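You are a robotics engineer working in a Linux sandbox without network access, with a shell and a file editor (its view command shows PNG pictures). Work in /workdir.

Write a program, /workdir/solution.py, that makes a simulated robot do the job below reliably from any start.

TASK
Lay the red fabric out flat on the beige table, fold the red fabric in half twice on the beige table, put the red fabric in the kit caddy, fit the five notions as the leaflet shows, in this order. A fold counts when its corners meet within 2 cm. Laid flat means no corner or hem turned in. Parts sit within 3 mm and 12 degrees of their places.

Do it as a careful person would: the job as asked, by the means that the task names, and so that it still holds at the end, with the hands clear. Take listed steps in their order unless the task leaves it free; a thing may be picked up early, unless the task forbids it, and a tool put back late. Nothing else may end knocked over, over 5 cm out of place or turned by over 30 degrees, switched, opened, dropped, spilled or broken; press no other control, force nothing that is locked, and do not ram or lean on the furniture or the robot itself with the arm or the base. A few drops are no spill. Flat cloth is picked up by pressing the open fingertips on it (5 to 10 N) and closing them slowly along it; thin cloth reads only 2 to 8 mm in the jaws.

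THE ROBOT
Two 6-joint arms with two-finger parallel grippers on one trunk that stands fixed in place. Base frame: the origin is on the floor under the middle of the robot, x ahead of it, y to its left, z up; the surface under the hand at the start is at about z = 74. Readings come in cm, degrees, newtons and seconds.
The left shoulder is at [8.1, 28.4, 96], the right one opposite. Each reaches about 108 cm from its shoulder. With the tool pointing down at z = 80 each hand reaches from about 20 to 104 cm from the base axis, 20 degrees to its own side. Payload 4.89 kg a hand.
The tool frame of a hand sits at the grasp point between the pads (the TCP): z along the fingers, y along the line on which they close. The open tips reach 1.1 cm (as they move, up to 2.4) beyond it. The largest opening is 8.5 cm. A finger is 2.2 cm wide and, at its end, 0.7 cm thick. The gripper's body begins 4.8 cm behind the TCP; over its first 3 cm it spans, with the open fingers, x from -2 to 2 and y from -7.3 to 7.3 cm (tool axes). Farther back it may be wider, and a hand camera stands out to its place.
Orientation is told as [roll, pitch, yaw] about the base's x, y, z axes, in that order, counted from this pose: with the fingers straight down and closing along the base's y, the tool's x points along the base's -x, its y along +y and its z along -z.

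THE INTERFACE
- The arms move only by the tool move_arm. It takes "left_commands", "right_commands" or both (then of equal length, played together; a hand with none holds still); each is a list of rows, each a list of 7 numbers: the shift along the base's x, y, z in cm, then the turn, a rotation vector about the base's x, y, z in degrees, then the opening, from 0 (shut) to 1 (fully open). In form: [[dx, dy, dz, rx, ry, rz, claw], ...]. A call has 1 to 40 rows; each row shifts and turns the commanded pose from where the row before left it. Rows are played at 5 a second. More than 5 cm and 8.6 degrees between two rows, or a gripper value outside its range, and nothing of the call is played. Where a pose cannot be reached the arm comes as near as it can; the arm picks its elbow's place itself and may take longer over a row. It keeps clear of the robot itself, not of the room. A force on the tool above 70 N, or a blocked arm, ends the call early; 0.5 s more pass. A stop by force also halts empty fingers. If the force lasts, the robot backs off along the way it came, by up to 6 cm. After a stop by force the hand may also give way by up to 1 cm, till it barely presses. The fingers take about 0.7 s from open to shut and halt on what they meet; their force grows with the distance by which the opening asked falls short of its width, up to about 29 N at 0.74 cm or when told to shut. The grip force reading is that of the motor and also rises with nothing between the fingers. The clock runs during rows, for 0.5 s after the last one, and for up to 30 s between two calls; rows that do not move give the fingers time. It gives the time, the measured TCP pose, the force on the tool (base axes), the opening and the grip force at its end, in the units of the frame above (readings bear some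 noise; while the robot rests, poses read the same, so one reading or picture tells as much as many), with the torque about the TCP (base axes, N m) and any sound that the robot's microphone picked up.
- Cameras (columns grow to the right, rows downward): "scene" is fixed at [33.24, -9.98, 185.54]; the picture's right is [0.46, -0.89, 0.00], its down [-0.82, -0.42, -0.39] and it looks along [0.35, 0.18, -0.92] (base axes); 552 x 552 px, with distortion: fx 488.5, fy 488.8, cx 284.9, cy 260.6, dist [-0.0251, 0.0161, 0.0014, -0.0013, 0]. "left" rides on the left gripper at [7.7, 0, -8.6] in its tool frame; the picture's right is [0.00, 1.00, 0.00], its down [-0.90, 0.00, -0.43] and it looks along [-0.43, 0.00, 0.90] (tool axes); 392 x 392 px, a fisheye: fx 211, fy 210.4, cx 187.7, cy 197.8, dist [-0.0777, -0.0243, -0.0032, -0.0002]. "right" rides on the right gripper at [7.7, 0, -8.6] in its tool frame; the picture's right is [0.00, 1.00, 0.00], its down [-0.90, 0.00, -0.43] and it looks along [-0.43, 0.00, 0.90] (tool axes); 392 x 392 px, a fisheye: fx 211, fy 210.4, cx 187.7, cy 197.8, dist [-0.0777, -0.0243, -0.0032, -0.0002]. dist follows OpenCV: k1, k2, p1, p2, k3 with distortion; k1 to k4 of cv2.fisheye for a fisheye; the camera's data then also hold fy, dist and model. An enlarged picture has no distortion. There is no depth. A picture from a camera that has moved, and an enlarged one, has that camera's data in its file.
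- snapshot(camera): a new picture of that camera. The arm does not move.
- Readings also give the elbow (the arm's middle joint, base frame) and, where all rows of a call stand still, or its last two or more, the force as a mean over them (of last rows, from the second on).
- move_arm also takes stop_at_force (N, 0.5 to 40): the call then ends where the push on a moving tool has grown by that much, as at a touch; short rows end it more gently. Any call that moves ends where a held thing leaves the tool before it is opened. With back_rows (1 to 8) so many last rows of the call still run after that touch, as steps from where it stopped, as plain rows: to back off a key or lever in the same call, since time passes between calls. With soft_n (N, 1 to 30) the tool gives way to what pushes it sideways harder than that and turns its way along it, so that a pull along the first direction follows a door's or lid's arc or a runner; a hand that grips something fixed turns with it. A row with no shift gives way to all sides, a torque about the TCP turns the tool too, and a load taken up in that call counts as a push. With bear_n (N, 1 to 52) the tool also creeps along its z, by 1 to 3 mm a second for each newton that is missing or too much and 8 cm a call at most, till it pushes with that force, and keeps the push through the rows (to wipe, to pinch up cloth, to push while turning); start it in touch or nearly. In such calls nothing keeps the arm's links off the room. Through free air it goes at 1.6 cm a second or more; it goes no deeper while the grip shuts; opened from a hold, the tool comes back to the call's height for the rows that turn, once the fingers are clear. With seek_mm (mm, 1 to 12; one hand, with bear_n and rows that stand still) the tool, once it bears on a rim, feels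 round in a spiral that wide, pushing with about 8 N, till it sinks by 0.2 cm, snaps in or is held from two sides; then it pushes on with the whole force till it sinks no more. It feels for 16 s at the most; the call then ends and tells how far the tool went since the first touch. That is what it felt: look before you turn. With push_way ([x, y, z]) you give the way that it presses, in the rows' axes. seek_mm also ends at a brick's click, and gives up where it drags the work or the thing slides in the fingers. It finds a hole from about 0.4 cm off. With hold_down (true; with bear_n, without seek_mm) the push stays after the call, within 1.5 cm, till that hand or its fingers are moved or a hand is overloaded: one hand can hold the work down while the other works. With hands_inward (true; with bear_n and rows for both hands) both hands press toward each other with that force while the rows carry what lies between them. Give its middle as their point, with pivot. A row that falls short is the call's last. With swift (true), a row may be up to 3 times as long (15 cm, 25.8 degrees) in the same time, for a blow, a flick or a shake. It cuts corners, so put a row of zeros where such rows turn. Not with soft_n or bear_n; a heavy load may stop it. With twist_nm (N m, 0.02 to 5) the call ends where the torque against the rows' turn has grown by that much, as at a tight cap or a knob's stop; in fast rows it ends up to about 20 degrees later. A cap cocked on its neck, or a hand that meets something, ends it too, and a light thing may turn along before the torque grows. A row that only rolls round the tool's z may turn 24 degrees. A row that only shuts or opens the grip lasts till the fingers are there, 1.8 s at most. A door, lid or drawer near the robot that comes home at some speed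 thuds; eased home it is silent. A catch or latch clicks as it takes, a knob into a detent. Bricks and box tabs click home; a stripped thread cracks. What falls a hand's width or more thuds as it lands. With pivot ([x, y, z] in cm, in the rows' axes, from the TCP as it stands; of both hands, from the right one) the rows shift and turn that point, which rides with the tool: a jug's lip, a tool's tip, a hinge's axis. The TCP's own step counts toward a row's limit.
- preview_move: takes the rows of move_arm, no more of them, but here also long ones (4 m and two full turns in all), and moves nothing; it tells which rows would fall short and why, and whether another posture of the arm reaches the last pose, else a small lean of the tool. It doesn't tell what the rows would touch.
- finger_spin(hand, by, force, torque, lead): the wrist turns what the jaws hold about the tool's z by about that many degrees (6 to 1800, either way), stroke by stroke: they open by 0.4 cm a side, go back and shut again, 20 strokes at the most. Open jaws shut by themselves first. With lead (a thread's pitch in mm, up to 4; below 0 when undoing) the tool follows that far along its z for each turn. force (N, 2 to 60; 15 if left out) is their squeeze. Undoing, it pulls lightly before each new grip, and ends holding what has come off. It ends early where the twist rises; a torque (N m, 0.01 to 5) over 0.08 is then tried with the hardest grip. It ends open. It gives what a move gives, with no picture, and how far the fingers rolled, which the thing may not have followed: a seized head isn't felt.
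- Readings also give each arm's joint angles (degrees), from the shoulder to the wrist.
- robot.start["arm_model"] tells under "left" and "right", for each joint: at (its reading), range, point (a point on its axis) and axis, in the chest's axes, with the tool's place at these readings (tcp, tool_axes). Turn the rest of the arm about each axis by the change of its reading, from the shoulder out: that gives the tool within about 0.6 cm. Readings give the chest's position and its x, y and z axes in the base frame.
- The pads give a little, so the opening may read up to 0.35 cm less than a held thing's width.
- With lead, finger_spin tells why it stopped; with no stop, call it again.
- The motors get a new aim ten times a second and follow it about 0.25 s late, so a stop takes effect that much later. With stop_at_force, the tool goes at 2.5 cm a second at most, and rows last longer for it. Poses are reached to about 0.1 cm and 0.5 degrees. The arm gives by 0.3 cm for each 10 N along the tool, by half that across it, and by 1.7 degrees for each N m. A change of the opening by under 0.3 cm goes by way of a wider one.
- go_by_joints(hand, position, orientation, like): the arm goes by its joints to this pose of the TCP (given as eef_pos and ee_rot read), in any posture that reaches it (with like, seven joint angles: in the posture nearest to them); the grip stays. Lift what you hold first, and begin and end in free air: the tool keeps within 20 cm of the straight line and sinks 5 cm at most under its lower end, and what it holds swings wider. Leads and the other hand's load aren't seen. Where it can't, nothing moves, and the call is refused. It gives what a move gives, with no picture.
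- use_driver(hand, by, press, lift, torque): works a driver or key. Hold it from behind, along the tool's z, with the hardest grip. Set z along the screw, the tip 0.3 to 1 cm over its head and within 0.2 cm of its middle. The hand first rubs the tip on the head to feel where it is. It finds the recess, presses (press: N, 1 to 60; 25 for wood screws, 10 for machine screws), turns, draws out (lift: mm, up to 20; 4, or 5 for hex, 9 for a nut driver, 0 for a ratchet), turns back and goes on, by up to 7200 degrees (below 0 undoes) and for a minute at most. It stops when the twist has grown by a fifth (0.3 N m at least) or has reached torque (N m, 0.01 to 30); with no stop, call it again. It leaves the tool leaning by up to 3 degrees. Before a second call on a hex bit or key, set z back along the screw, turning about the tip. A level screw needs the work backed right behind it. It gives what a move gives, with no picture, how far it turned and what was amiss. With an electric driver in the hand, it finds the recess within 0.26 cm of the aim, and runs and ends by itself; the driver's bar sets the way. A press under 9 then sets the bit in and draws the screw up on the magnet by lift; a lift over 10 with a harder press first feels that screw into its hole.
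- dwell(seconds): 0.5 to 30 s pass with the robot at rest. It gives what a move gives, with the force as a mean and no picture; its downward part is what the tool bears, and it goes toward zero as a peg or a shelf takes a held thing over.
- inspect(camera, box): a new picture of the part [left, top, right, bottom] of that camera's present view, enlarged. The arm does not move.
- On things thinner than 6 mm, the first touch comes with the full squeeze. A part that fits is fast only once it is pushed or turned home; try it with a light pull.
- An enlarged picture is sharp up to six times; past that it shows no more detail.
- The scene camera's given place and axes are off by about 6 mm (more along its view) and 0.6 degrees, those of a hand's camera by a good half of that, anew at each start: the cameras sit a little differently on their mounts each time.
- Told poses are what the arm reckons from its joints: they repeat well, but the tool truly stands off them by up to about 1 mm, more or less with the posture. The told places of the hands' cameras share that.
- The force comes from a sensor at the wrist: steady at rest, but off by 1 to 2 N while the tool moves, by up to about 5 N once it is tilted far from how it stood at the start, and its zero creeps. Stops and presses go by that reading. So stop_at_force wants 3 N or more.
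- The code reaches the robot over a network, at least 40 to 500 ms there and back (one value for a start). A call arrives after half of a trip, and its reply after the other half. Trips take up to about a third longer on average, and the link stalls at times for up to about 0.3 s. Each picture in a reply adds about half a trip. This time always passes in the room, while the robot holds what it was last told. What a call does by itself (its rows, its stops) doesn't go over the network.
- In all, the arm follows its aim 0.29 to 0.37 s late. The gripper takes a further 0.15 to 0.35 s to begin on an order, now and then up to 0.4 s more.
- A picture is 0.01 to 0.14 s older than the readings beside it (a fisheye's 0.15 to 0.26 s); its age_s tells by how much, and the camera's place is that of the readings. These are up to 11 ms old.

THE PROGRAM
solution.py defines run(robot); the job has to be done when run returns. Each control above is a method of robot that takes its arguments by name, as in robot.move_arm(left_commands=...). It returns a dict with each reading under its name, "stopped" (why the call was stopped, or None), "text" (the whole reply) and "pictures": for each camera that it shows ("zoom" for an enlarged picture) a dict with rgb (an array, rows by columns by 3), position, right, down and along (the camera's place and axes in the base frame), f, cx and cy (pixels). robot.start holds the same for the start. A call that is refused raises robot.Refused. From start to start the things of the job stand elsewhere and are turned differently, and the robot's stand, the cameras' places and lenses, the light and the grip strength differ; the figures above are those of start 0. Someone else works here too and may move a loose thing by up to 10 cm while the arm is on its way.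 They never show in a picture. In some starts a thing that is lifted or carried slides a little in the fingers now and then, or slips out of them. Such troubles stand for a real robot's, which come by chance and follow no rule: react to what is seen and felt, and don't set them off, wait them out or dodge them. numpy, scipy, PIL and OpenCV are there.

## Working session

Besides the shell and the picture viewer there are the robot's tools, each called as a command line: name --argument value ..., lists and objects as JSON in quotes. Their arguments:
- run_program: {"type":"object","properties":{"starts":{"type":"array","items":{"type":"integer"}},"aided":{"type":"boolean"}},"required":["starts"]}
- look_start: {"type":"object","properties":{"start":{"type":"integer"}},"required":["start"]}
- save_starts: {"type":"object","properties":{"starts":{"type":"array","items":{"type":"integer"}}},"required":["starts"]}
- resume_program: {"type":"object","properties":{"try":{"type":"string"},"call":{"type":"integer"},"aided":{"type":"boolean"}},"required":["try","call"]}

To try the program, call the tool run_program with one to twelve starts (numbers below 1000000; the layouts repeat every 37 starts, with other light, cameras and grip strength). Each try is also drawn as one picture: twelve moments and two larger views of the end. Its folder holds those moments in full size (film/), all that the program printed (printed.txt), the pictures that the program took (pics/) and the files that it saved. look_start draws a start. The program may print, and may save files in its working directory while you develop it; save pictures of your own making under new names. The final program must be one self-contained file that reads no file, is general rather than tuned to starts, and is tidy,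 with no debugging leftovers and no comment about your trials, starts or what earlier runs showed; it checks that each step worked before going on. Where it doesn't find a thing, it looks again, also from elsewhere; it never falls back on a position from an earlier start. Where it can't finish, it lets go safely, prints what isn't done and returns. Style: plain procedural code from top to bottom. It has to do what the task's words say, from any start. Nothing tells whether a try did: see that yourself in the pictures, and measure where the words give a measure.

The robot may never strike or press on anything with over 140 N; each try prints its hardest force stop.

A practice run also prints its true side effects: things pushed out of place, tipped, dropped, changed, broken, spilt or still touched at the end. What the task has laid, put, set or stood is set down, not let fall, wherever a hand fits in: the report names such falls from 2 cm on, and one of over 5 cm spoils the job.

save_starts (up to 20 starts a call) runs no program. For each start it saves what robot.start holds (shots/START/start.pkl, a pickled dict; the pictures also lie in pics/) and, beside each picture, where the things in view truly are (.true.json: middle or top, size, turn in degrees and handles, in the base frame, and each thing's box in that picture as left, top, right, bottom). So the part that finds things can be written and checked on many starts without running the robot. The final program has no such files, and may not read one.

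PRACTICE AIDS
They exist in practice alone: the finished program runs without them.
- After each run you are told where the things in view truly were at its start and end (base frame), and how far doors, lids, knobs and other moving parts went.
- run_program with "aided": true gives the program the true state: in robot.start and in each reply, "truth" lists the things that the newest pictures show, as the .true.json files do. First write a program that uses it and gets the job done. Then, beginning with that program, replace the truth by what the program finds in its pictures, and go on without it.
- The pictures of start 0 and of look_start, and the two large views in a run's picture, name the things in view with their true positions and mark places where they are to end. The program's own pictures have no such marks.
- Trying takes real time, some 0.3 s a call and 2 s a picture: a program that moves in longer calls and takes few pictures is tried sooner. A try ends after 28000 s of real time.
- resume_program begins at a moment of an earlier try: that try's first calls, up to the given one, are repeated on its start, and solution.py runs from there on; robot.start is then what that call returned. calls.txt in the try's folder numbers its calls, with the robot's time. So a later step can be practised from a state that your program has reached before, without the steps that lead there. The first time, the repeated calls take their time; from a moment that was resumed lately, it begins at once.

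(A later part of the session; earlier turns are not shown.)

View /workdir/v/a.png

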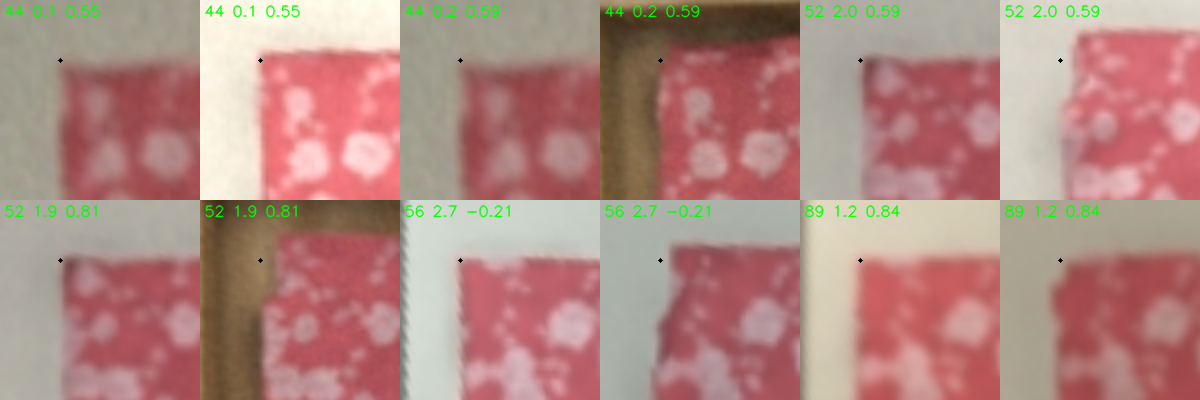

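```bash
cd /workdir && wc -l src/*.py && cat src/a_base.py src/b_scene.py
```

```text
  261 src/a_base.py
  166 src/b_scene.py
  330 src/c_notions.py
  457 src/d_spread.py
  210 src/e_fold.py
   42 src/f_run.py
 1466 total
"""Lay the red fabric flat, fold it twice, put it in the kit caddy and fit the five notions.

Lengths are in cm, angles in degrees, places in the robot's base frame.
"""
import re

import cv2
import numpy as np
from scipy import ndimage
from scipy.optimize import least_squares
from scipy.spatial.transform import Rotation

HANDS = ("left", "right")
SIDE = {"left": 1, "right": -1}
TABLE = 74.0
WIDE = 8.5
UP = np.array([0.0, 0.0, 1.0])

# What the program knows so far: the robot, its last readings and the places it has found.
KNOWN = {}


# ---------------------------------------------------------------- geometry

def rpy(roll=0, pitch=0, yaw=0):
    return Rotation.from_euler("xyz", [roll, pitch, yaw], degrees=True)


def heading(angle):
    """Level unit vector (x, y) at that angle from the base's x."""
    return np.array([np.cos(np.radians(angle)), np.sin(np.radians(angle))])


def angle_of(vector):
    return float(np.degrees(np.arctan2(vector[1], vector[0])))


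def wrap(angle, period=360, middle=0):
    return (angle - middle + period / 2) % period - period / 2 + middle


def length(vector):
    return float(np.linalg.norm(vector))


def above(xy, height):
    """The point that high over the table top."""
    return np.array([xy[0], xy[1], TABLE + height])


def lean(toward, tilt, yaw):
    """Tool orientation: turned by yaw, then tilted so that the fingers point toward an angle."""
    return Rotation.from_rotvec([*(tilt * heading(toward - 90)), 0], degrees=True) * rpy(yaw=yaw)


def placed(pose, points):
    """Points given in a thing's own frame, for the thing at pose (x, y, turn)."""
    return rpy(yaw=pose[2]).apply(points) + [pose[0], pose[1], 0]


def tip_reach(gap):
    """How far the fingertips stand beyond the TCP at that opening."""
    return 2.4 - 5.7 * (1 - np.sqrt(1 - (gap / 11.4 - 0.1) ** 2))


# ---------------------------------------------------------------- moving

def position(hand):
    return np.array(KNOWN["readings"][hand + "_eef_pos"], float)


def orientation(hand):
    return rpy(*KNOWN["readings"][hand + "_ee_rot"])


def opening(hand):
    return KNOWN["readings"][hand + "_opening"]


def tilt_and_yaw(hand, turned):
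    """An orientation as a level rotation vector and a yaw that lies within the wrist's range."""
    _, _, z, w = turned.as_quat()
    yaw = wrap(np.degrees(2 * np.arctan2(z, w)), middle=-15 * SIDE[hand])
    return np.array([*(turned * rpy(yaw=-yaw)).as_rotvec(degrees=True)[:2], yaw])


def rows_through(ways, step, turn):
    """Rows from where the hands are through their waypoints, and the pose that each row ends at."""
    now = {hand: (position(hand), orientation(hand), KNOWN["gap"][hand]) for hand in ways}
    rows, poses = {hand: [] for hand in ways}, {hand: [] for hand in ways}
    for index in range(max(map(len, ways.values()))):
        legs, count = {}, 1
        for hand, way in ways.items():
            given = way[index] if index < len(way) else ()
            given = (given if isinstance(given, tuple) else (given,)) + (None,) * 3
            goal = [old if new is None else new for old, new in zip(now[hand], given)]
            first, last = (np.array([*pose[0], *tilt_and_yaw(hand, pose[1])]) for pose in (now[hand], goal))
            legs[hand] = first, last, goal[2]
            change = last - first
            needed = max(length(change[:3]) / step, (length(change[3:5]) + abs(change[5])) / turn)
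            count = max(count, int(np.ceil(needed - 1e-6)))
        for hand, (first, last, gap) in legs.items():
            for between in np.linspace(first, last, count + 1)[1:]:
                turned = Rotation.from_rotvec([*between[3:5], 0], degrees=True) * rpy(yaw=between[5])
                twist = (turned * now[hand][1].inv()).as_rotvec(degrees=True)
                rows[hand].append([*(between[:3] - now[hand][0]), *twist, gap / WIDE])
                now[hand] = (between[:3], turned, gap)
                poses[hand].append(now[hand])
    return rows, poses


def as_commands(rows):
    return {hand + "_commands": np.array(rows[hand][:40], float).tolist() for hand in rows}


def reachable(ways):
    rows, _ = rows_through(ways, step=20, turn=40)
    return "would fall short" not in KNOWN["robot"].preview_move(**as_commands(rows))["text"]


def move(ways, step=4.5, turn=8, rest=0, **options):
    """Move hands together through waypoints: a place, or a tuple (place, orientation, gap).

    What a waypoint leaves out stays as it is. Tells whether a touch that was asked for ended the move.
    """
    longest = max(map(len, ways.values()))
    ways = {hand: list(way) + [()] * (longest - len(way) + rest) for hand, way in ways.items()}
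    while any(ways.values()):
        rows, poses = rows_through(ways, step, turn)
        reply = KNOWN["readings"] = KNOWN["robot"].move_arm(**as_commands(rows), **options)
        cut = re.search(r"stopped in row (\d+)", reply["text"])
        done = int(cut.group(1)) if cut else 40
        for hand in ways:
            KNOWN["gap"][hand] = poses[hand][:done][-1][2]
        if "out of reach" in reply["text"]:
            raise RuntimeError("a pose is out of reach")
        if reply["stopped"] and "left the tool" not in reply["text"]:
            if "stop_at_force" in options:
                return True
            raise RuntimeError("an arm met something")
        ways = {hand: poses[hand][done:] for hand in poses}
    return False


def move_exactly(hand, place, turned, gap=None, step=4.5):
    move({hand: [(place, turned, gap)]}, step, rest=1)
    for _ in range(3):
        askew = np.degrees((turned * orientation(hand).inv()).magnitude())
        if length(position(hand) - place) < 0.07 and askew < 0.4:
            return
        move({hand: [(place, turned)]}, rest=1)


def outward(hand, place):
    """The angle at which a place lies from that arm's root."""
    return angle_of([place[0] - 6, place[1] - 42 * SIDE[hand]])


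def hover(hand, place, turned):
    """Take the open hand to a pose for looking; where that is too far, look from nearer by."""
    toward = outward(hand, place)
    for back in (0, 2, 4, 7, 10, 14):
        ways = {hand: [(place - [*(back * heading(toward)), 0], lean(toward, 2 * back, 0) * turned, WIDE)]}
        if reachable(ways):
            break
    move(ways, rest=2)


# ---------------------------------------------------------------- cameras

def project(picture, points):
    """Pixels (column, row) at which a picture shows these points."""
    x, y, z = np.moveaxis((np.asarray(points, float) - picture["position"]) @ picture["axes"], -1, 0)
    if picture.get("model") == "fisheye":
        radius = np.hypot(x, y) + 1e-9
        off_axis = np.minimum(np.arctan2(radius, z), 1.4)
        scale = off_axis * np.polyval([*picture["dist"][::-1], 1], off_axis ** 2) / radius
    else:
        scale = 1 / np.maximum(z, 1e-3)
    return np.stack([picture["f"] * x * scale + picture["cx"],
                     picture.get("fy", picture["f"]) * y * scale + picture["cy"]], -1)


def mounted(picture, mount):
    """The picture with its camera's told place corrected by a shift and turn in the camera's axes."""
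    told = picture.get("told", picture["position"])
    axes = np.column_stack([picture["right"], picture["down"], picture["along"]])
    turn = Rotation.from_rotvec(mount[3:], degrees=True).as_matrix()
    return dict(picture, told=told, position=told + axes @ mount[:3], axes=axes @ turn)


def note_cameras(start):
    """Remember how each hand's camera sits on its tool, and its colour cast."""
    for hand in HANDS:
        KNOWN["mount"][hand] = np.zeros(6)
        picture = mounted(start["pictures"][hand], np.zeros(6))
        to_tool = orientation(hand).inv().as_matrix()
        KNOWN["lens"][hand] = dict(picture, axes=to_tool @ picture["axes"],
                                   position=to_tool @ (picture["position"] - position(hand)))
        pixels = picture["rgb"].reshape(-1, 3).astype(float)
        top, bottom = pixels.max(1), pixels.min(1)
        grey = pixels[(top > 60) & (top < 240) & (bottom > 0.7 * top)]
        KNOWN["cast"][hand] = np.median(grey / grey.mean(1, keepdims=True), 0)


def develop(hand, picture):
    balanced = (picture["rgb"] / KNOWN["cast"][hand]).astype(np.float32)
    return dict(mounted(picture, KNOWN["mount"][hand]), colour=balanced)


def snapshot(hand):
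    return develop(hand, KNOWN["robot"].snapshot(camera=hand)["pictures"][hand])


def close_up(hand, middle, half):
    """An enlarged picture of the box that reaches by half (x, y, z) to each side of middle."""
    box = middle + np.array(half) * [[x, y, z] for x in (-1, 0, 1) for y in (-1, 0, 1) for z in (-1, 1)]
    lens = KNOWN["lens"][hand]
    pixels = project(lens, orientation(hand).inv().apply(box - position(hand)))
    size = len(lens["rgb"])
    reach = int(np.clip(np.ptp(pixels, axis=0).max() / 2, size / 12, 0.38 * size))
    column, row = np.clip((pixels.min(0) + pixels.max(0)) / 2, reach, size - reach).astype(int).tolist()
    reply = KNOWN["robot"].inspect(camera=hand, box=[column - reach, row - reach, column + reach, row + reach])
    return develop(hand, reply["pictures"]["zoom"])


def in_view(picture, points):
    """Which of the points a picture shows, leaving out the part that the hand's own fingers can hide."""
    pixels = project(picture, points)
    x, y, z = np.moveaxis((points - picture["position"]) @ picture["axes"], -1, 0)
    framed = np.all((pixels > 1) & (pixels < len(picture["rgb"]) - 2), -1)
    return framed & (y < 0.2 * z) & (np.hypot(x, y) < 1.9 * z)


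def sample(picture, values, points):
    """The values of an image that belongs to the picture, at a 2-d array of points in the room."""
    pixels = project(picture, points).astype(np.float32)
    return cv2.remap(values.astype(np.float32), pixels[..., 0], pixels[..., 1], cv2.INTER_LINEAR)


def crossing(sightings):
    """The point nearest to the lines of sight given as pairs of a picture and a point that it shows."""
    matrix, total = 0, 0
    for picture, point in sightings:
        way = point - picture["position"]
        across = np.eye(3) - np.outer(way, way) / (way @ way)
        matrix, total = matrix + across, total + across @ point
    return np.linalg.solve(matrix, total)


def grid(low, high, height, cell):
    """Points of a level rectangle: rows run along x, columns along y."""
    x, y = np.meshgrid(np.arange(low[0], high[0], cell), np.arange(low[1], high[1], cell), indexing="ij")
    return np.stack([x, y, np.full_like(x, TABLE + height)], -1)


def begin(robot):
    KNOWN.update(robot=robot, readings=robot.start, mount={}, lens={}, cast={}, places={}, lying={}, fitted=[], heap=[])
    KNOWN["gap"] = {hand: min(opening(hand), WIDE) for hand in HANDS}
    note_cameras(robot.start)


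# ---------------------------------------------------------------- the table and the caddy

# The caddy's own frame: origin midway along its row of seats, x toward the tray, y along the row.
MAT_TOP = 0.3
SEAT_FLOOR = 1.2
STRIP_TOP = 2.2
TRAY_RIM = 3.7
TRAY_FLOOR = 1.1
TRAY_MIDDLE = 14.6
HALF_WIDTH = 13.7

# In the leaflet's order. seat: place along the row; grip: height of the fingertips on it; tint: hue, hue range
# and least saturation of the part that gives it away; area: how large that part shows; mark: how high it shows
# over the foot; seated: how high it may show over the table once fitted; barrel: its length on a pen;
# on_wood: the barrel's tint where it mirrors the caddy.
NOTIONS = {
    "tape measure": dict(seat=2.7, radius=2.5, height=2.2, grip=1.15,
                         tint=(60, 17, 0.35), area=(14, 30), mark=2.0, seated=3.45),
    "pincushion": dict(seat=9.8, radius=2.4, height=4.1, grip=1.2,
                       tint=(125, 40, 0.18), area=(0.3, 2), mark=4.0, seated=5.45),
    "chalk liner": dict(seat=-7.1, radius=0.75, height=6.0, grip=2.6, barrel=4.0, on_wood=(235, 40, 0.12),
                        tint=(217, 20, 0.3), area=(0.6, 9), mark=2.0, seated=5.0),
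    "glue pen": dict(seat=-3.0, radius=1.0, height=7.2, grip=3.4, barrel=5.0, on_wood=(297, 45, 0.17),
                     tint=(278, 34, 0.2), area=(1.2, 14), mark=2.3, seated=5.6),
    "thimble": dict(seat=-11.0, radius=1.0, height=2.3, grip=0.45,
                    tint=(47, 8.5, 0.52), area=(1.5, 7), mark=1.0, seated=3.7),
}
WOOD = (35, 10, 0.2)
TOMATO = (359, 12, 0.6)
BRASS_ON_WOOD = (37, 6, 0.76)


def outline(first, last, height):
    """Edge points along a straight outline: place, normal to its right, and 1 to mark an outline."""
    points = np.linspace(above(first, height), above(last, height), int(2 * length(np.subtract(last, first))))
    normal = [*heading(angle_of(np.subtract(last, first)) - 90), 0]
    return np.hstack([points, np.tile([*normal, 1], (len(points), 1))])


def caddy_edges(hidden):
    edges = [outline((-4, 13), (-4, -13), STRIP_TOP),
             outline((-3.5, -HALF_WIDTH), (3, -HALF_WIDTH), STRIP_TOP),
             outline((3, HALF_WIDTH), (-3.5, HALF_WIDTH), STRIP_TOP)]
    for name, notion in NOTIONS.items():
        if name not in ("thimble", *hidden, *KNOWN["fitted"]):
            spokes = np.array([[*heading(angle), 0] for angle in range(0, 360, 12)])
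            rim = above((0, notion["seat"]), STRIP_TOP) + (notion["radius"] + 0.04) * spokes
            edges.append(np.hstack([rim, -spokes, np.zeros((len(rim), 1))]))
    return np.vstack(edges)


def table_edges():
    return np.vstack([outline((0, 40), (0, 1), 0), outline((1, 0), (35, 0), 0)])


def match_edges(picture, edges, pose, span):
    """Where, within span of each edge point, the picture darkens most steeply."""
    points, normals = placed(pose, edges[:, :3]), rpy(yaw=pose[2]).apply(edges[:, 3:6])
    steps = np.arange(-span - 0.3, span + 0.3, 0.02)
    profiles = sample(picture, picture["colour"].mean(-1), points[:, None] + steps[:, None] * normals[:, None])
    fall = -ndimage.gaussian_filter1d(profiles, 3 + 3 * span, order=1) * (abs(steps) < span) / 0.02
    offset = steps[fall.argmax(1)]
    side_shows = (edges[:, 6] > 0) & (np.sum((picture["position"] - points) * normals, 1) > 0)
    good = in_view(picture, points) & ~side_shows & (fall.max(1) > 15) & (abs(offset) < span - 0.03)
    found = points + offset[:, None] * normals
    pixels = project(picture, found)
    across = (project(picture, found + 0.1 * np.cross(UP, normals)) - pixels) @ [[0, 1], [-1, 0]]
    across /= np.linalg.norm(across, axis=1, keepdims=True) + 1e-9
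    return edges[good, :3], pixels[good], across[good]


def fit_edges(pictures, edges, pose, mount, spans, calibrate=False):
    """Refine a thing's pose, and on request the camera's mount, till its edges lie on those seen.

    Gives the pose, the mount and the share of edge points in view that fit.
    """
    def misses(guess, matches):
        seen = [np.sum((project(mounted(picture, guess[3:]), placed(guess, points)) - pixels) * across, 1)
                for picture, (points, pixels, across) in zip(pictures, matches) if len(points)]
        return np.concatenate([*seen, guess[:3] - pose, (guess[3:] - mount) * (1 if calibrate else 1000)])

    guess = np.array([*pose, *mount], float)
    for span in spans:
        matches = [match_edges(mounted(picture, guess[3:]), edges, guess, span) for picture in pictures]
        guess = least_squares(misses, guess, args=(matches,), loss="cauchy", f_scale=2 * span).x
    shown = sum(in_view(picture, placed(guess, edges[:, :3])).sum() for picture in pictures)
    return guess[:3], guess[3:], np.sum(abs(misses(guess, matches)[:-9]) < 1) / max(shown, 50)


def tinted(colour, tint):
    """Which pixels have that tint."""
    hue, saturation, value = cv2.split(cv2.cvtColor(cv2.GaussianBlur(colour, (0, 0), 1), cv2.COLOR_RGB2HSV))
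    return (abs(wrap(hue - tint[0])) < tint[1]) & (saturation > tint[2]) & (saturation * value > 10)


def largest_patch(mask):
    labels, count = ndimage.label(mask)
    return labels == 1 + np.argmax(np.bincount(labels.ravel())[1:]) if count else mask


def spot_caddy(picture):
    """The caddy's rough pose from the largest patch of wood, or None."""
    points = grid((30, -30), (125, 95), STRIP_TOP + 0.5, 0.25)
    wood = ndimage.binary_fill_holes(tinted(sample(picture, picture["colour"], points), WOOD))
    patch = points[largest_patch(ndimage.binary_opening(wood, np.ones((17, 17))))]
    if len(patch) < 150 / 0.25 ** 2:
        return None
    turn = wrap(cv2.minAreaRect(patch[:, :2].astype(np.float32))[2], 90)
    low, high = np.percentile(rpy(yaw=-turn).apply(patch), (2, 98), axis=0)
    if abs(high[1] - low[1] - 1.92 * HALF_WIDTH) > 2.5:
        return None
    return np.array([*rpy(yaw=turn).apply([low[0] + 3.5, (low[1] + high[1]) / 2, 0])[:2], turn])


def find_caddy(calibrate=False, hidden=()):
    """Find the caddy with the left camera; on request, look from more sides to learn the camera's mount."""
    views = [(0, -4, 12, 90), (0, 11, 12, 90)]
    if calibrate:
        views += [(2, 10, 22, 90), (7, 0, 22, 0), (2, -8, 22, -90), (0, -11, 12, -90), (0, 4, 12, -90)]
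    lookouts = [KNOWN["caddy"][:2] + (8, 0)] if "caddy" in KNOWN else []
    for lookout in (*lookouts, (66, 32), (78, 30), (58, 45), (62, 15), (84, 38), (74, 20)):
        hover("left", above(lookout, 30), rpy())
        pose = spot_caddy(snapshot("left"))
        if pose is None:
            continue
        pictures = []
        for x, y, height, yaw in views:
            hover("left", placed(pose, above((x, y), height)), rpy(yaw=pose[2] + yaw))
            middle, half = ((0, 6.5 * np.sign(y)), 7.5) if height < 15 else ((0, 0), 12)
            pictures.append(close_up("left", placed(pose, above(middle, STRIP_TOP)), (4, half, 0)))
        pose, mount, share = fit_edges(pictures, caddy_edges(hidden), pose, KNOWN["mount"]["left"],
                                       (1.4, 1.0, 0.6, 0.3, 0.2), calibrate)
        if share > 0.55:
            KNOWN["caddy"], KNOWN["mount"]["left"] = pose, mount
            return
    raise RuntimeError("the caddy wasn't found")


def spot_table_corner(picture):
    """Rough place of the table's front right corner: where the picture first turns bright for good."""
    points = grid(picture["position"][:2] - (40, 45), picture["position"][:2] + (25, 15), 0, 0.25)
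    light = np.log(sample(picture, picture["colour"][..., 0], points) + 10)
    corner = []
    for axis in (0, 1):
        rise = ndimage.gaussian_filter1d(light, 1.5, axis, order=1) * in_view(picture, points)
        corner.append(points[0, 0, axis] + 0.25 * np.argmax(np.clip(rise, -0.05, 0.05).sum(1 - axis)))
    return np.array([*corner, 0])


def find_table():
    """Find the table's front and right edges, and learn the right camera's mount from them."""
    views = [((18, 12), 24, 0), ((12, 18), 22, 80), ((8, 14), 12, 80), ((8, 2), 22, -90), ((2, 4), 12, -150)]
    for lookout in ((0, -62), (6, -52), (-8, -70)):
        hover("right", above(KNOWN["caddy"][:2] + lookout, 30), rpy())
        pose = spot_table_corner(snapshot("right"))
        pictures = []
        for offset, height, yaw in views:
            hover("right", above(pose[:2] + offset, height), rpy(yaw=yaw))
            pictures.append(snapshot("right"))
        pose, mount, share = fit_edges(pictures, table_edges(), pose, np.zeros(6), (2, 1.2, 0.6, 0.3), True)
        if share > 0.7:
            KNOWN["table"], KNOWN["mount"]["right"] = pose[:2], mount
            return
    raise RuntimeError("the table's corner wasn't found")
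```

```bash
cd /workdir && cat src/e_fold.py src/f_run.py
```

```text
# ---------------------------------------------------------------- folding and stowing the fabric

OVERHANG = 1.7  # how far a hem is slid over the table's edge, so that a finger gets under it
OFF_MIDDLE = 3.9  # the packet is gripped this much nearer its four loose corners, so that none of them flops over


def hem_grip(point, inward, tilt, roll, gap=0.0, flip=-90):
    """The waypoint that puts the lower finger's inner tip on a point, the fingers tilted toward inward."""
    leaning = lean(inward, tilt, inward)
    turned = leaning * rpy(roll=roll) * rpy(yaw=flip)
    offset = leaning.apply([gap / 2, 0, 1.1 * abs(np.sin(np.radians(roll)))])
    return point + offset + tip_reach(gap) * turned.apply(UP), turned, gap


def scoop_ways(edge, inward, tilt, roll, flip=-90):
    """Ways to a hem that juts over the table's edge: one brings a finger up under it, one shuts the jaws on it."""
    def waypoint(inside, height, gap=6.0):
        return hem_grip(above(edge[:2] + inside * heading(inward), height), inward, tilt, roll, gap, flip)

    steps = ((-4, 3), (-3.6, -2.6), (-0.45, -2.8), (-0.45, -0.5), (-0.3, 0.5), (0.3, 0.75))
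    under = [waypoint(*step) for step in steps]
    gaps = [*np.linspace(6, 0, 9), 0]
    return under, [(*waypoint(0.3, 0.75, before)[:2], gap) for before, gap in zip(gaps, gaps[1:])]


def scoop(ways):
    """Take hems from the table's edge along each hand's pair of ways; unless all hands hold, back out again."""
    move({hand: [rise(hand, 12), (under[0][0] + 6 * UP, *under[0][1:]), under[0]] for hand, (under, _) in ways.items()})
    move({hand: under for hand, (under, _) in ways.items()}, step=1, rest=1)
    move({hand: shut for hand, (_, shut) in ways.items()}, rest=3)
    if all(map(holds_fabric, ways)):
        return True
    move({hand: [*shut[::-1], (), (), under[0]] for hand, (under, shut) in ways.items()}, step=1)
    return False


def first_reachable(hand, plans):
    """Of some plans (scoop ways, then a further way), the first that the arm can follow."""
    for (under, shut), way in plans:
        if reachable({hand: [rise(hand, 12), *under, (under[1][0] - 0.8, *under[1][1:]), shut[-1], *way]}):
            return (under, shut), way
    raise RuntimeError("the fabric lies out of reach")


def lay_hem_down(hands, inward):
    """Open the jaws a little and sweep on, so that the hem slips out and falls flat."""
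    move({hand: [(None, None, 2.1)] for hand in hands}, rest=3)
    ways = {}
    for hand in hands:
        beyond = position(hand) + [*(4 * heading(inward)), 0.7]
        ways[hand] = [eased(hand, place, orientation(hand)) for place in (beyond, beyond + 5 * UP)]
    move(ways, step=1)


def hem_turn(end, landing, side, tilt, back, roll):
    """The plan to scoop up the near hem close to its end and to turn it over in an arc till it is at landing."""
    y = end - side * (3.2 - 1.2 * np.tan(np.radians(roll)))
    arc = []
    for share in np.linspace(0, 1, 11)[1:]:
        point = on_table(0.3 + (landing - 0.3) * share, y, 0.8 + 10.5 * np.sin(np.pi * share))
        arc.append(hem_grip(point, 0, tilt - (tilt + back) * share, roll * side, flip=-90 * side))
    return scoop_ways(on_table(0, y), 0, tilt, roll * side, -90 * side), arc


def fold_lengthwise(line):
    """Fold the near long hem onto the far one. Gives the fabric's outline afterward."""
    deep = box_of(line, 0)[2]
    slide_hem(straight_hem(line, -1), -OVERHANG, -1)
    line = look_at_fabric()
    move({hand: stand_by(hand) for hand in HANDS})
    plans = {}
    for hand, side in SIDE.items():
        corner = straight_hem(line, 1)[hand]["place"] - KNOWN["table"]
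        overhang = deep - corner[0]
        if abs(overhang - OVERHANG) > 0.8:
            return line
        plans[hand] = first_reachable(hand, [
            hem_turn(corner[1], corner[0] - overhang - 1.0, side, tilt, back, roll)
            for tilt, back in ((45, 20), (38, 10), (30, 0)) for roll in (0, 15, -15, 30, -30, 45)])
    if scoop({hand: plan[0] for hand, plan in plans.items()}):
        move({hand: plan[1] for hand, plan in plans.items()}, step=1.5, rest=1)
        lay_hem_down(HANDS, 0)
        iron_hems(look_at_fabric(), [1])
    return look_at_fabric()


def fold_crosswise(line):
    """Fold the strip's right end onto its left end. Gives the fabric's outline afterward."""
    middle, turn, long, _ = box_of(line, 90)
    goal = above((middle[0], KNOWN["table"][1] + 3.8 - OVERHANG), 0)
    slide({"right": (middle + (3.8 - long / 2) * heading(turn), goal, turn)}, WIDE, 90 - turn)
    line = look_at_fabric()
    middle, turn, long, _ = box_of(line, 90)
    end = middle + long / 2 * heading(turn)
    lying = (end[1] - KNOWN["table"][1]) / heading(turn)[1]
    if abs(long - lying - OVERHANG) > 0.8:
        return line
    move({"left": stand_by("left")})
    edge, landing = end - lying * heading(turn), lying - OVERHANG - 1.5
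    peel = [(2, 4, 55), (8, 7, 55), (22, 9, 55), (landing - 5.4, 6, 55), (landing - 1.4, 3.5, 55),
            (landing, 1.6, 50), (landing, 1.55, 12), (landing, 1.5, -25)]
    ways, way = first_reachable("right", [
        (scoop_ways(edge, turn, 55, roll),
         [hem_grip(above(edge + inside * heading(turn), height), turn, tilt, roll) for inside, height, tilt in peel])
        for roll in (0, -15, -30, 15, -45)])
    if scoop({"right": ways}):
        move({"right": way}, step=1.5, rest=1)
        lay_hem_down(["right"], turn)
        iron("left", straight_hem(look_at_fabric(), 1)["left"])
    return look_at_fabric()


def has_size(line, long, wide):
    """Whether the fabric's layers lie on each other: it covers a rectangle of that size and hardly more."""
    turn = box_of(line, 90)[1]
    excess = np.ptp(line @ np.transpose([heading(turn), heading(turn + 90)]), axis=0) - (long, wide)
    return -1.5 < excess[0] < 1.7 and -1.2 < excess[1] < 1.5 and area_of(line) > 0.9 * long * wide


def fold_twice(line):
    """Fold the flat fabric in half twice. Gives its outline, or None if a fold came out untidy."""
    line = fold_lengthwise(line)
    for _ in range(3):
        if has_size(line, LONG, SHORT / 2):
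            line = fold_crosswise(line)
    return line if has_size(line, LONG / 2, SHORT / 2) else None


def take_packet(line, open_end):
    """Turn the packet's open end over the table's edge and grip all its layers. Gives its way into the tray."""
    middle, turn, long, _ = box_of(line, open_end)
    slide({"left": (middle + (long / 2 - 9) * heading(turn), on_table(8 - OVERHANG, LANE + 14), turn - 270)},
          WIDE, 180 - turn)
    middle, turn, _, _ = box_of(look_at_fabric(), 0)
    move({"right": stand_by("right")})
    middle += OFF_MIDDLE * heading(turn + 90)
    edge = middle + (KNOWN["table"][0] - middle[0]) / heading(turn)[0] * heading(turn)
    lift = [(above(edge + (x, 0), height), turn, tilt) for x, height, tilt in ((2, 6, 30), (7, 16, 10), (17, 27, 0))]
    caddy = KNOWN["caddy"]
    lay = [(placed(caddy, above((TRAY_MIDDLE - OFF_MIDDLE + (height - 1) / 5.3, y), height)), caddy[2] + 90, tilt)
           for y, height, tilt in ((11, 27, 0), (12, 21.5, 0), (8, 19, 5), (3, 16, 15), (-4, 9.5, 25), (-7.3, 2.2, 32))]
    ways, way = first_reachable("left", [
        (scoop_ways(edge, turn, 45, roll), [eased("left", *hem_grip(*pose, roll)[:2]) for pose in lift + lay])
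        for roll in (0, 15, 30)])
    return way if scoop({"left": ways}) else None


def look_at_tray():
    """The outline of the fabric in and around the caddy, or None."""
    tray = placed(KNOWN["caddy"], above((TRAY_MIDDLE, 0), TRAY_FLOOR))
    move({"left": [rise("left", 16)]})
    hover("left", tray + (6, 0, 22), rpy())
    return fabric_outline(snapshot("left"), tray - (30, 25, 0), tray + (20, 30, 0), TRAY_FLOOR + 0.7)


def lies_in_tray(line):
    if line is None:
        return False
    axes = np.transpose([heading(KNOWN["caddy"][2]), heading(KNOWN["caddy"][2] + 90)])
    inside = np.all(abs((line - KNOWN["caddy"][:2]) @ axes - (TRAY_MIDDLE, 0)) < (10.5, HALF_WIDTH))
    return inside and has_size(line, LONG / 2, SHORT / 2)


def fetch_fabric():
    """Take fabric that lies badly in or by the caddy back to the free part of the table."""
    for inward in (-90, 0, -45):
        line = look_at_tray()
        if line is None:
            return
        if pinch("left", dict(place=line.mean(0), inward=inward), 0, TRAY_FLOOR):
            move({"left": [rise("left", 25), rise("left", 50)]}, step=2)
            move({"left": [eased("left", on_table(19, LANE, 50), orientation("left"))]}, step=2)
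            put_fabric_down()
            return


def stow_packet(line):
    """Lay the folded fabric in the caddy's tray. Tells whether it lies there, still folded."""
    find_caddy()
    way = take_packet(line, 90) or take_packet(look_at_fabric(), 180) or take_packet(look_at_fabric(), 180)
    if not way:
        return False
    move({"left": way}, step=1.5, rest=1)
    back = heading(KNOWN["caddy"][2] - 90)
    move({"left": [(position("left") + [*(-0.8 * back), 0.5], None, 4.0)]}, rest=3)
    move({"left": [position("left") + [*(far * back), up] for far, up in ((1.5, 0.7), (2.8, 3), (3, 10))]}, step=1)
    line = look_at_tray()
    if lies_in_tray(line):
        iron("left", straight_hem(line, -1)["right"], TRAY_FLOOR)
        line = look_at_tray()
    return lies_in_tray(line)


def put_fabric_away():
    """Lay the fabric flat, fold it and put it in the tray; where a step comes out untidy, begin anew."""
    for _ in range(6):
        line = spread_fabric()
        try:
            line = fold_twice(line)
            if line is None:
                continue
            if stow_packet(line):
                return
        except RuntimeError as trouble:
            print(f"Beginning anew with the fabric, as {trouble}.")
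            put_fabric_down()
        fetch_fabric()
    raise RuntimeError("the fabric wouldn't come into the tray evenly folded")


# ---------------------------------------------------------------- the job

def get_ready():
    """Find the caddy, the table and the fabric, and make room for spreading it."""
    find_caddy(calibrate=True)
    KNOWN["mat"] = KNOWN["caddy"][1]
    move({"left": [(above(KNOWN["caddy"], 30), rpy())]})
    find_table()
    KNOWN["heap"] = heap_points(look_at_fabric())
    move({"right": stand_by("right")})
    clear_table()
    KNOWN["heap"] = []


def withdraw():
    """Set down whatever a hand still holds, and lift both hands clear."""
    for hand in HANDS:
        try:
            if KNOWN["gap"][hand] == 0 and opening(hand) > 0.06:
                move({hand: [above(position(hand), 3)]}, step=0.5, stop_at_force=4)
                move({hand: [(None, None, opening(hand) + 1.5)]}, rest=3)
            move({hand: [rise(hand, 25)]}, step=2)
        except (RuntimeError, KNOWN["robot"].Refused) as trouble:
            print(f"The {hand} hand isn't clear: {trouble}.")


def run(robot):
    begin(robot)
    to_do = ["lay the fabric flat, fold it twice, put it in the caddy", *(f"fit the {name}" for name in NOTIONS)]
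    try:
        get_ready()
        put_fabric_away()
        to_do.pop(0)
        for name in NOTIONS:
            fit_notion(name)
            to_do.pop(0)
        print("The fabric is folded and in the caddy, and the five notions are fitted.")
    except (RuntimeError, robot.Refused) as trouble:
        print(f"Stopped, as {trouble}. Not done: {', '.join(to_do)}.")
    withdraw()
```

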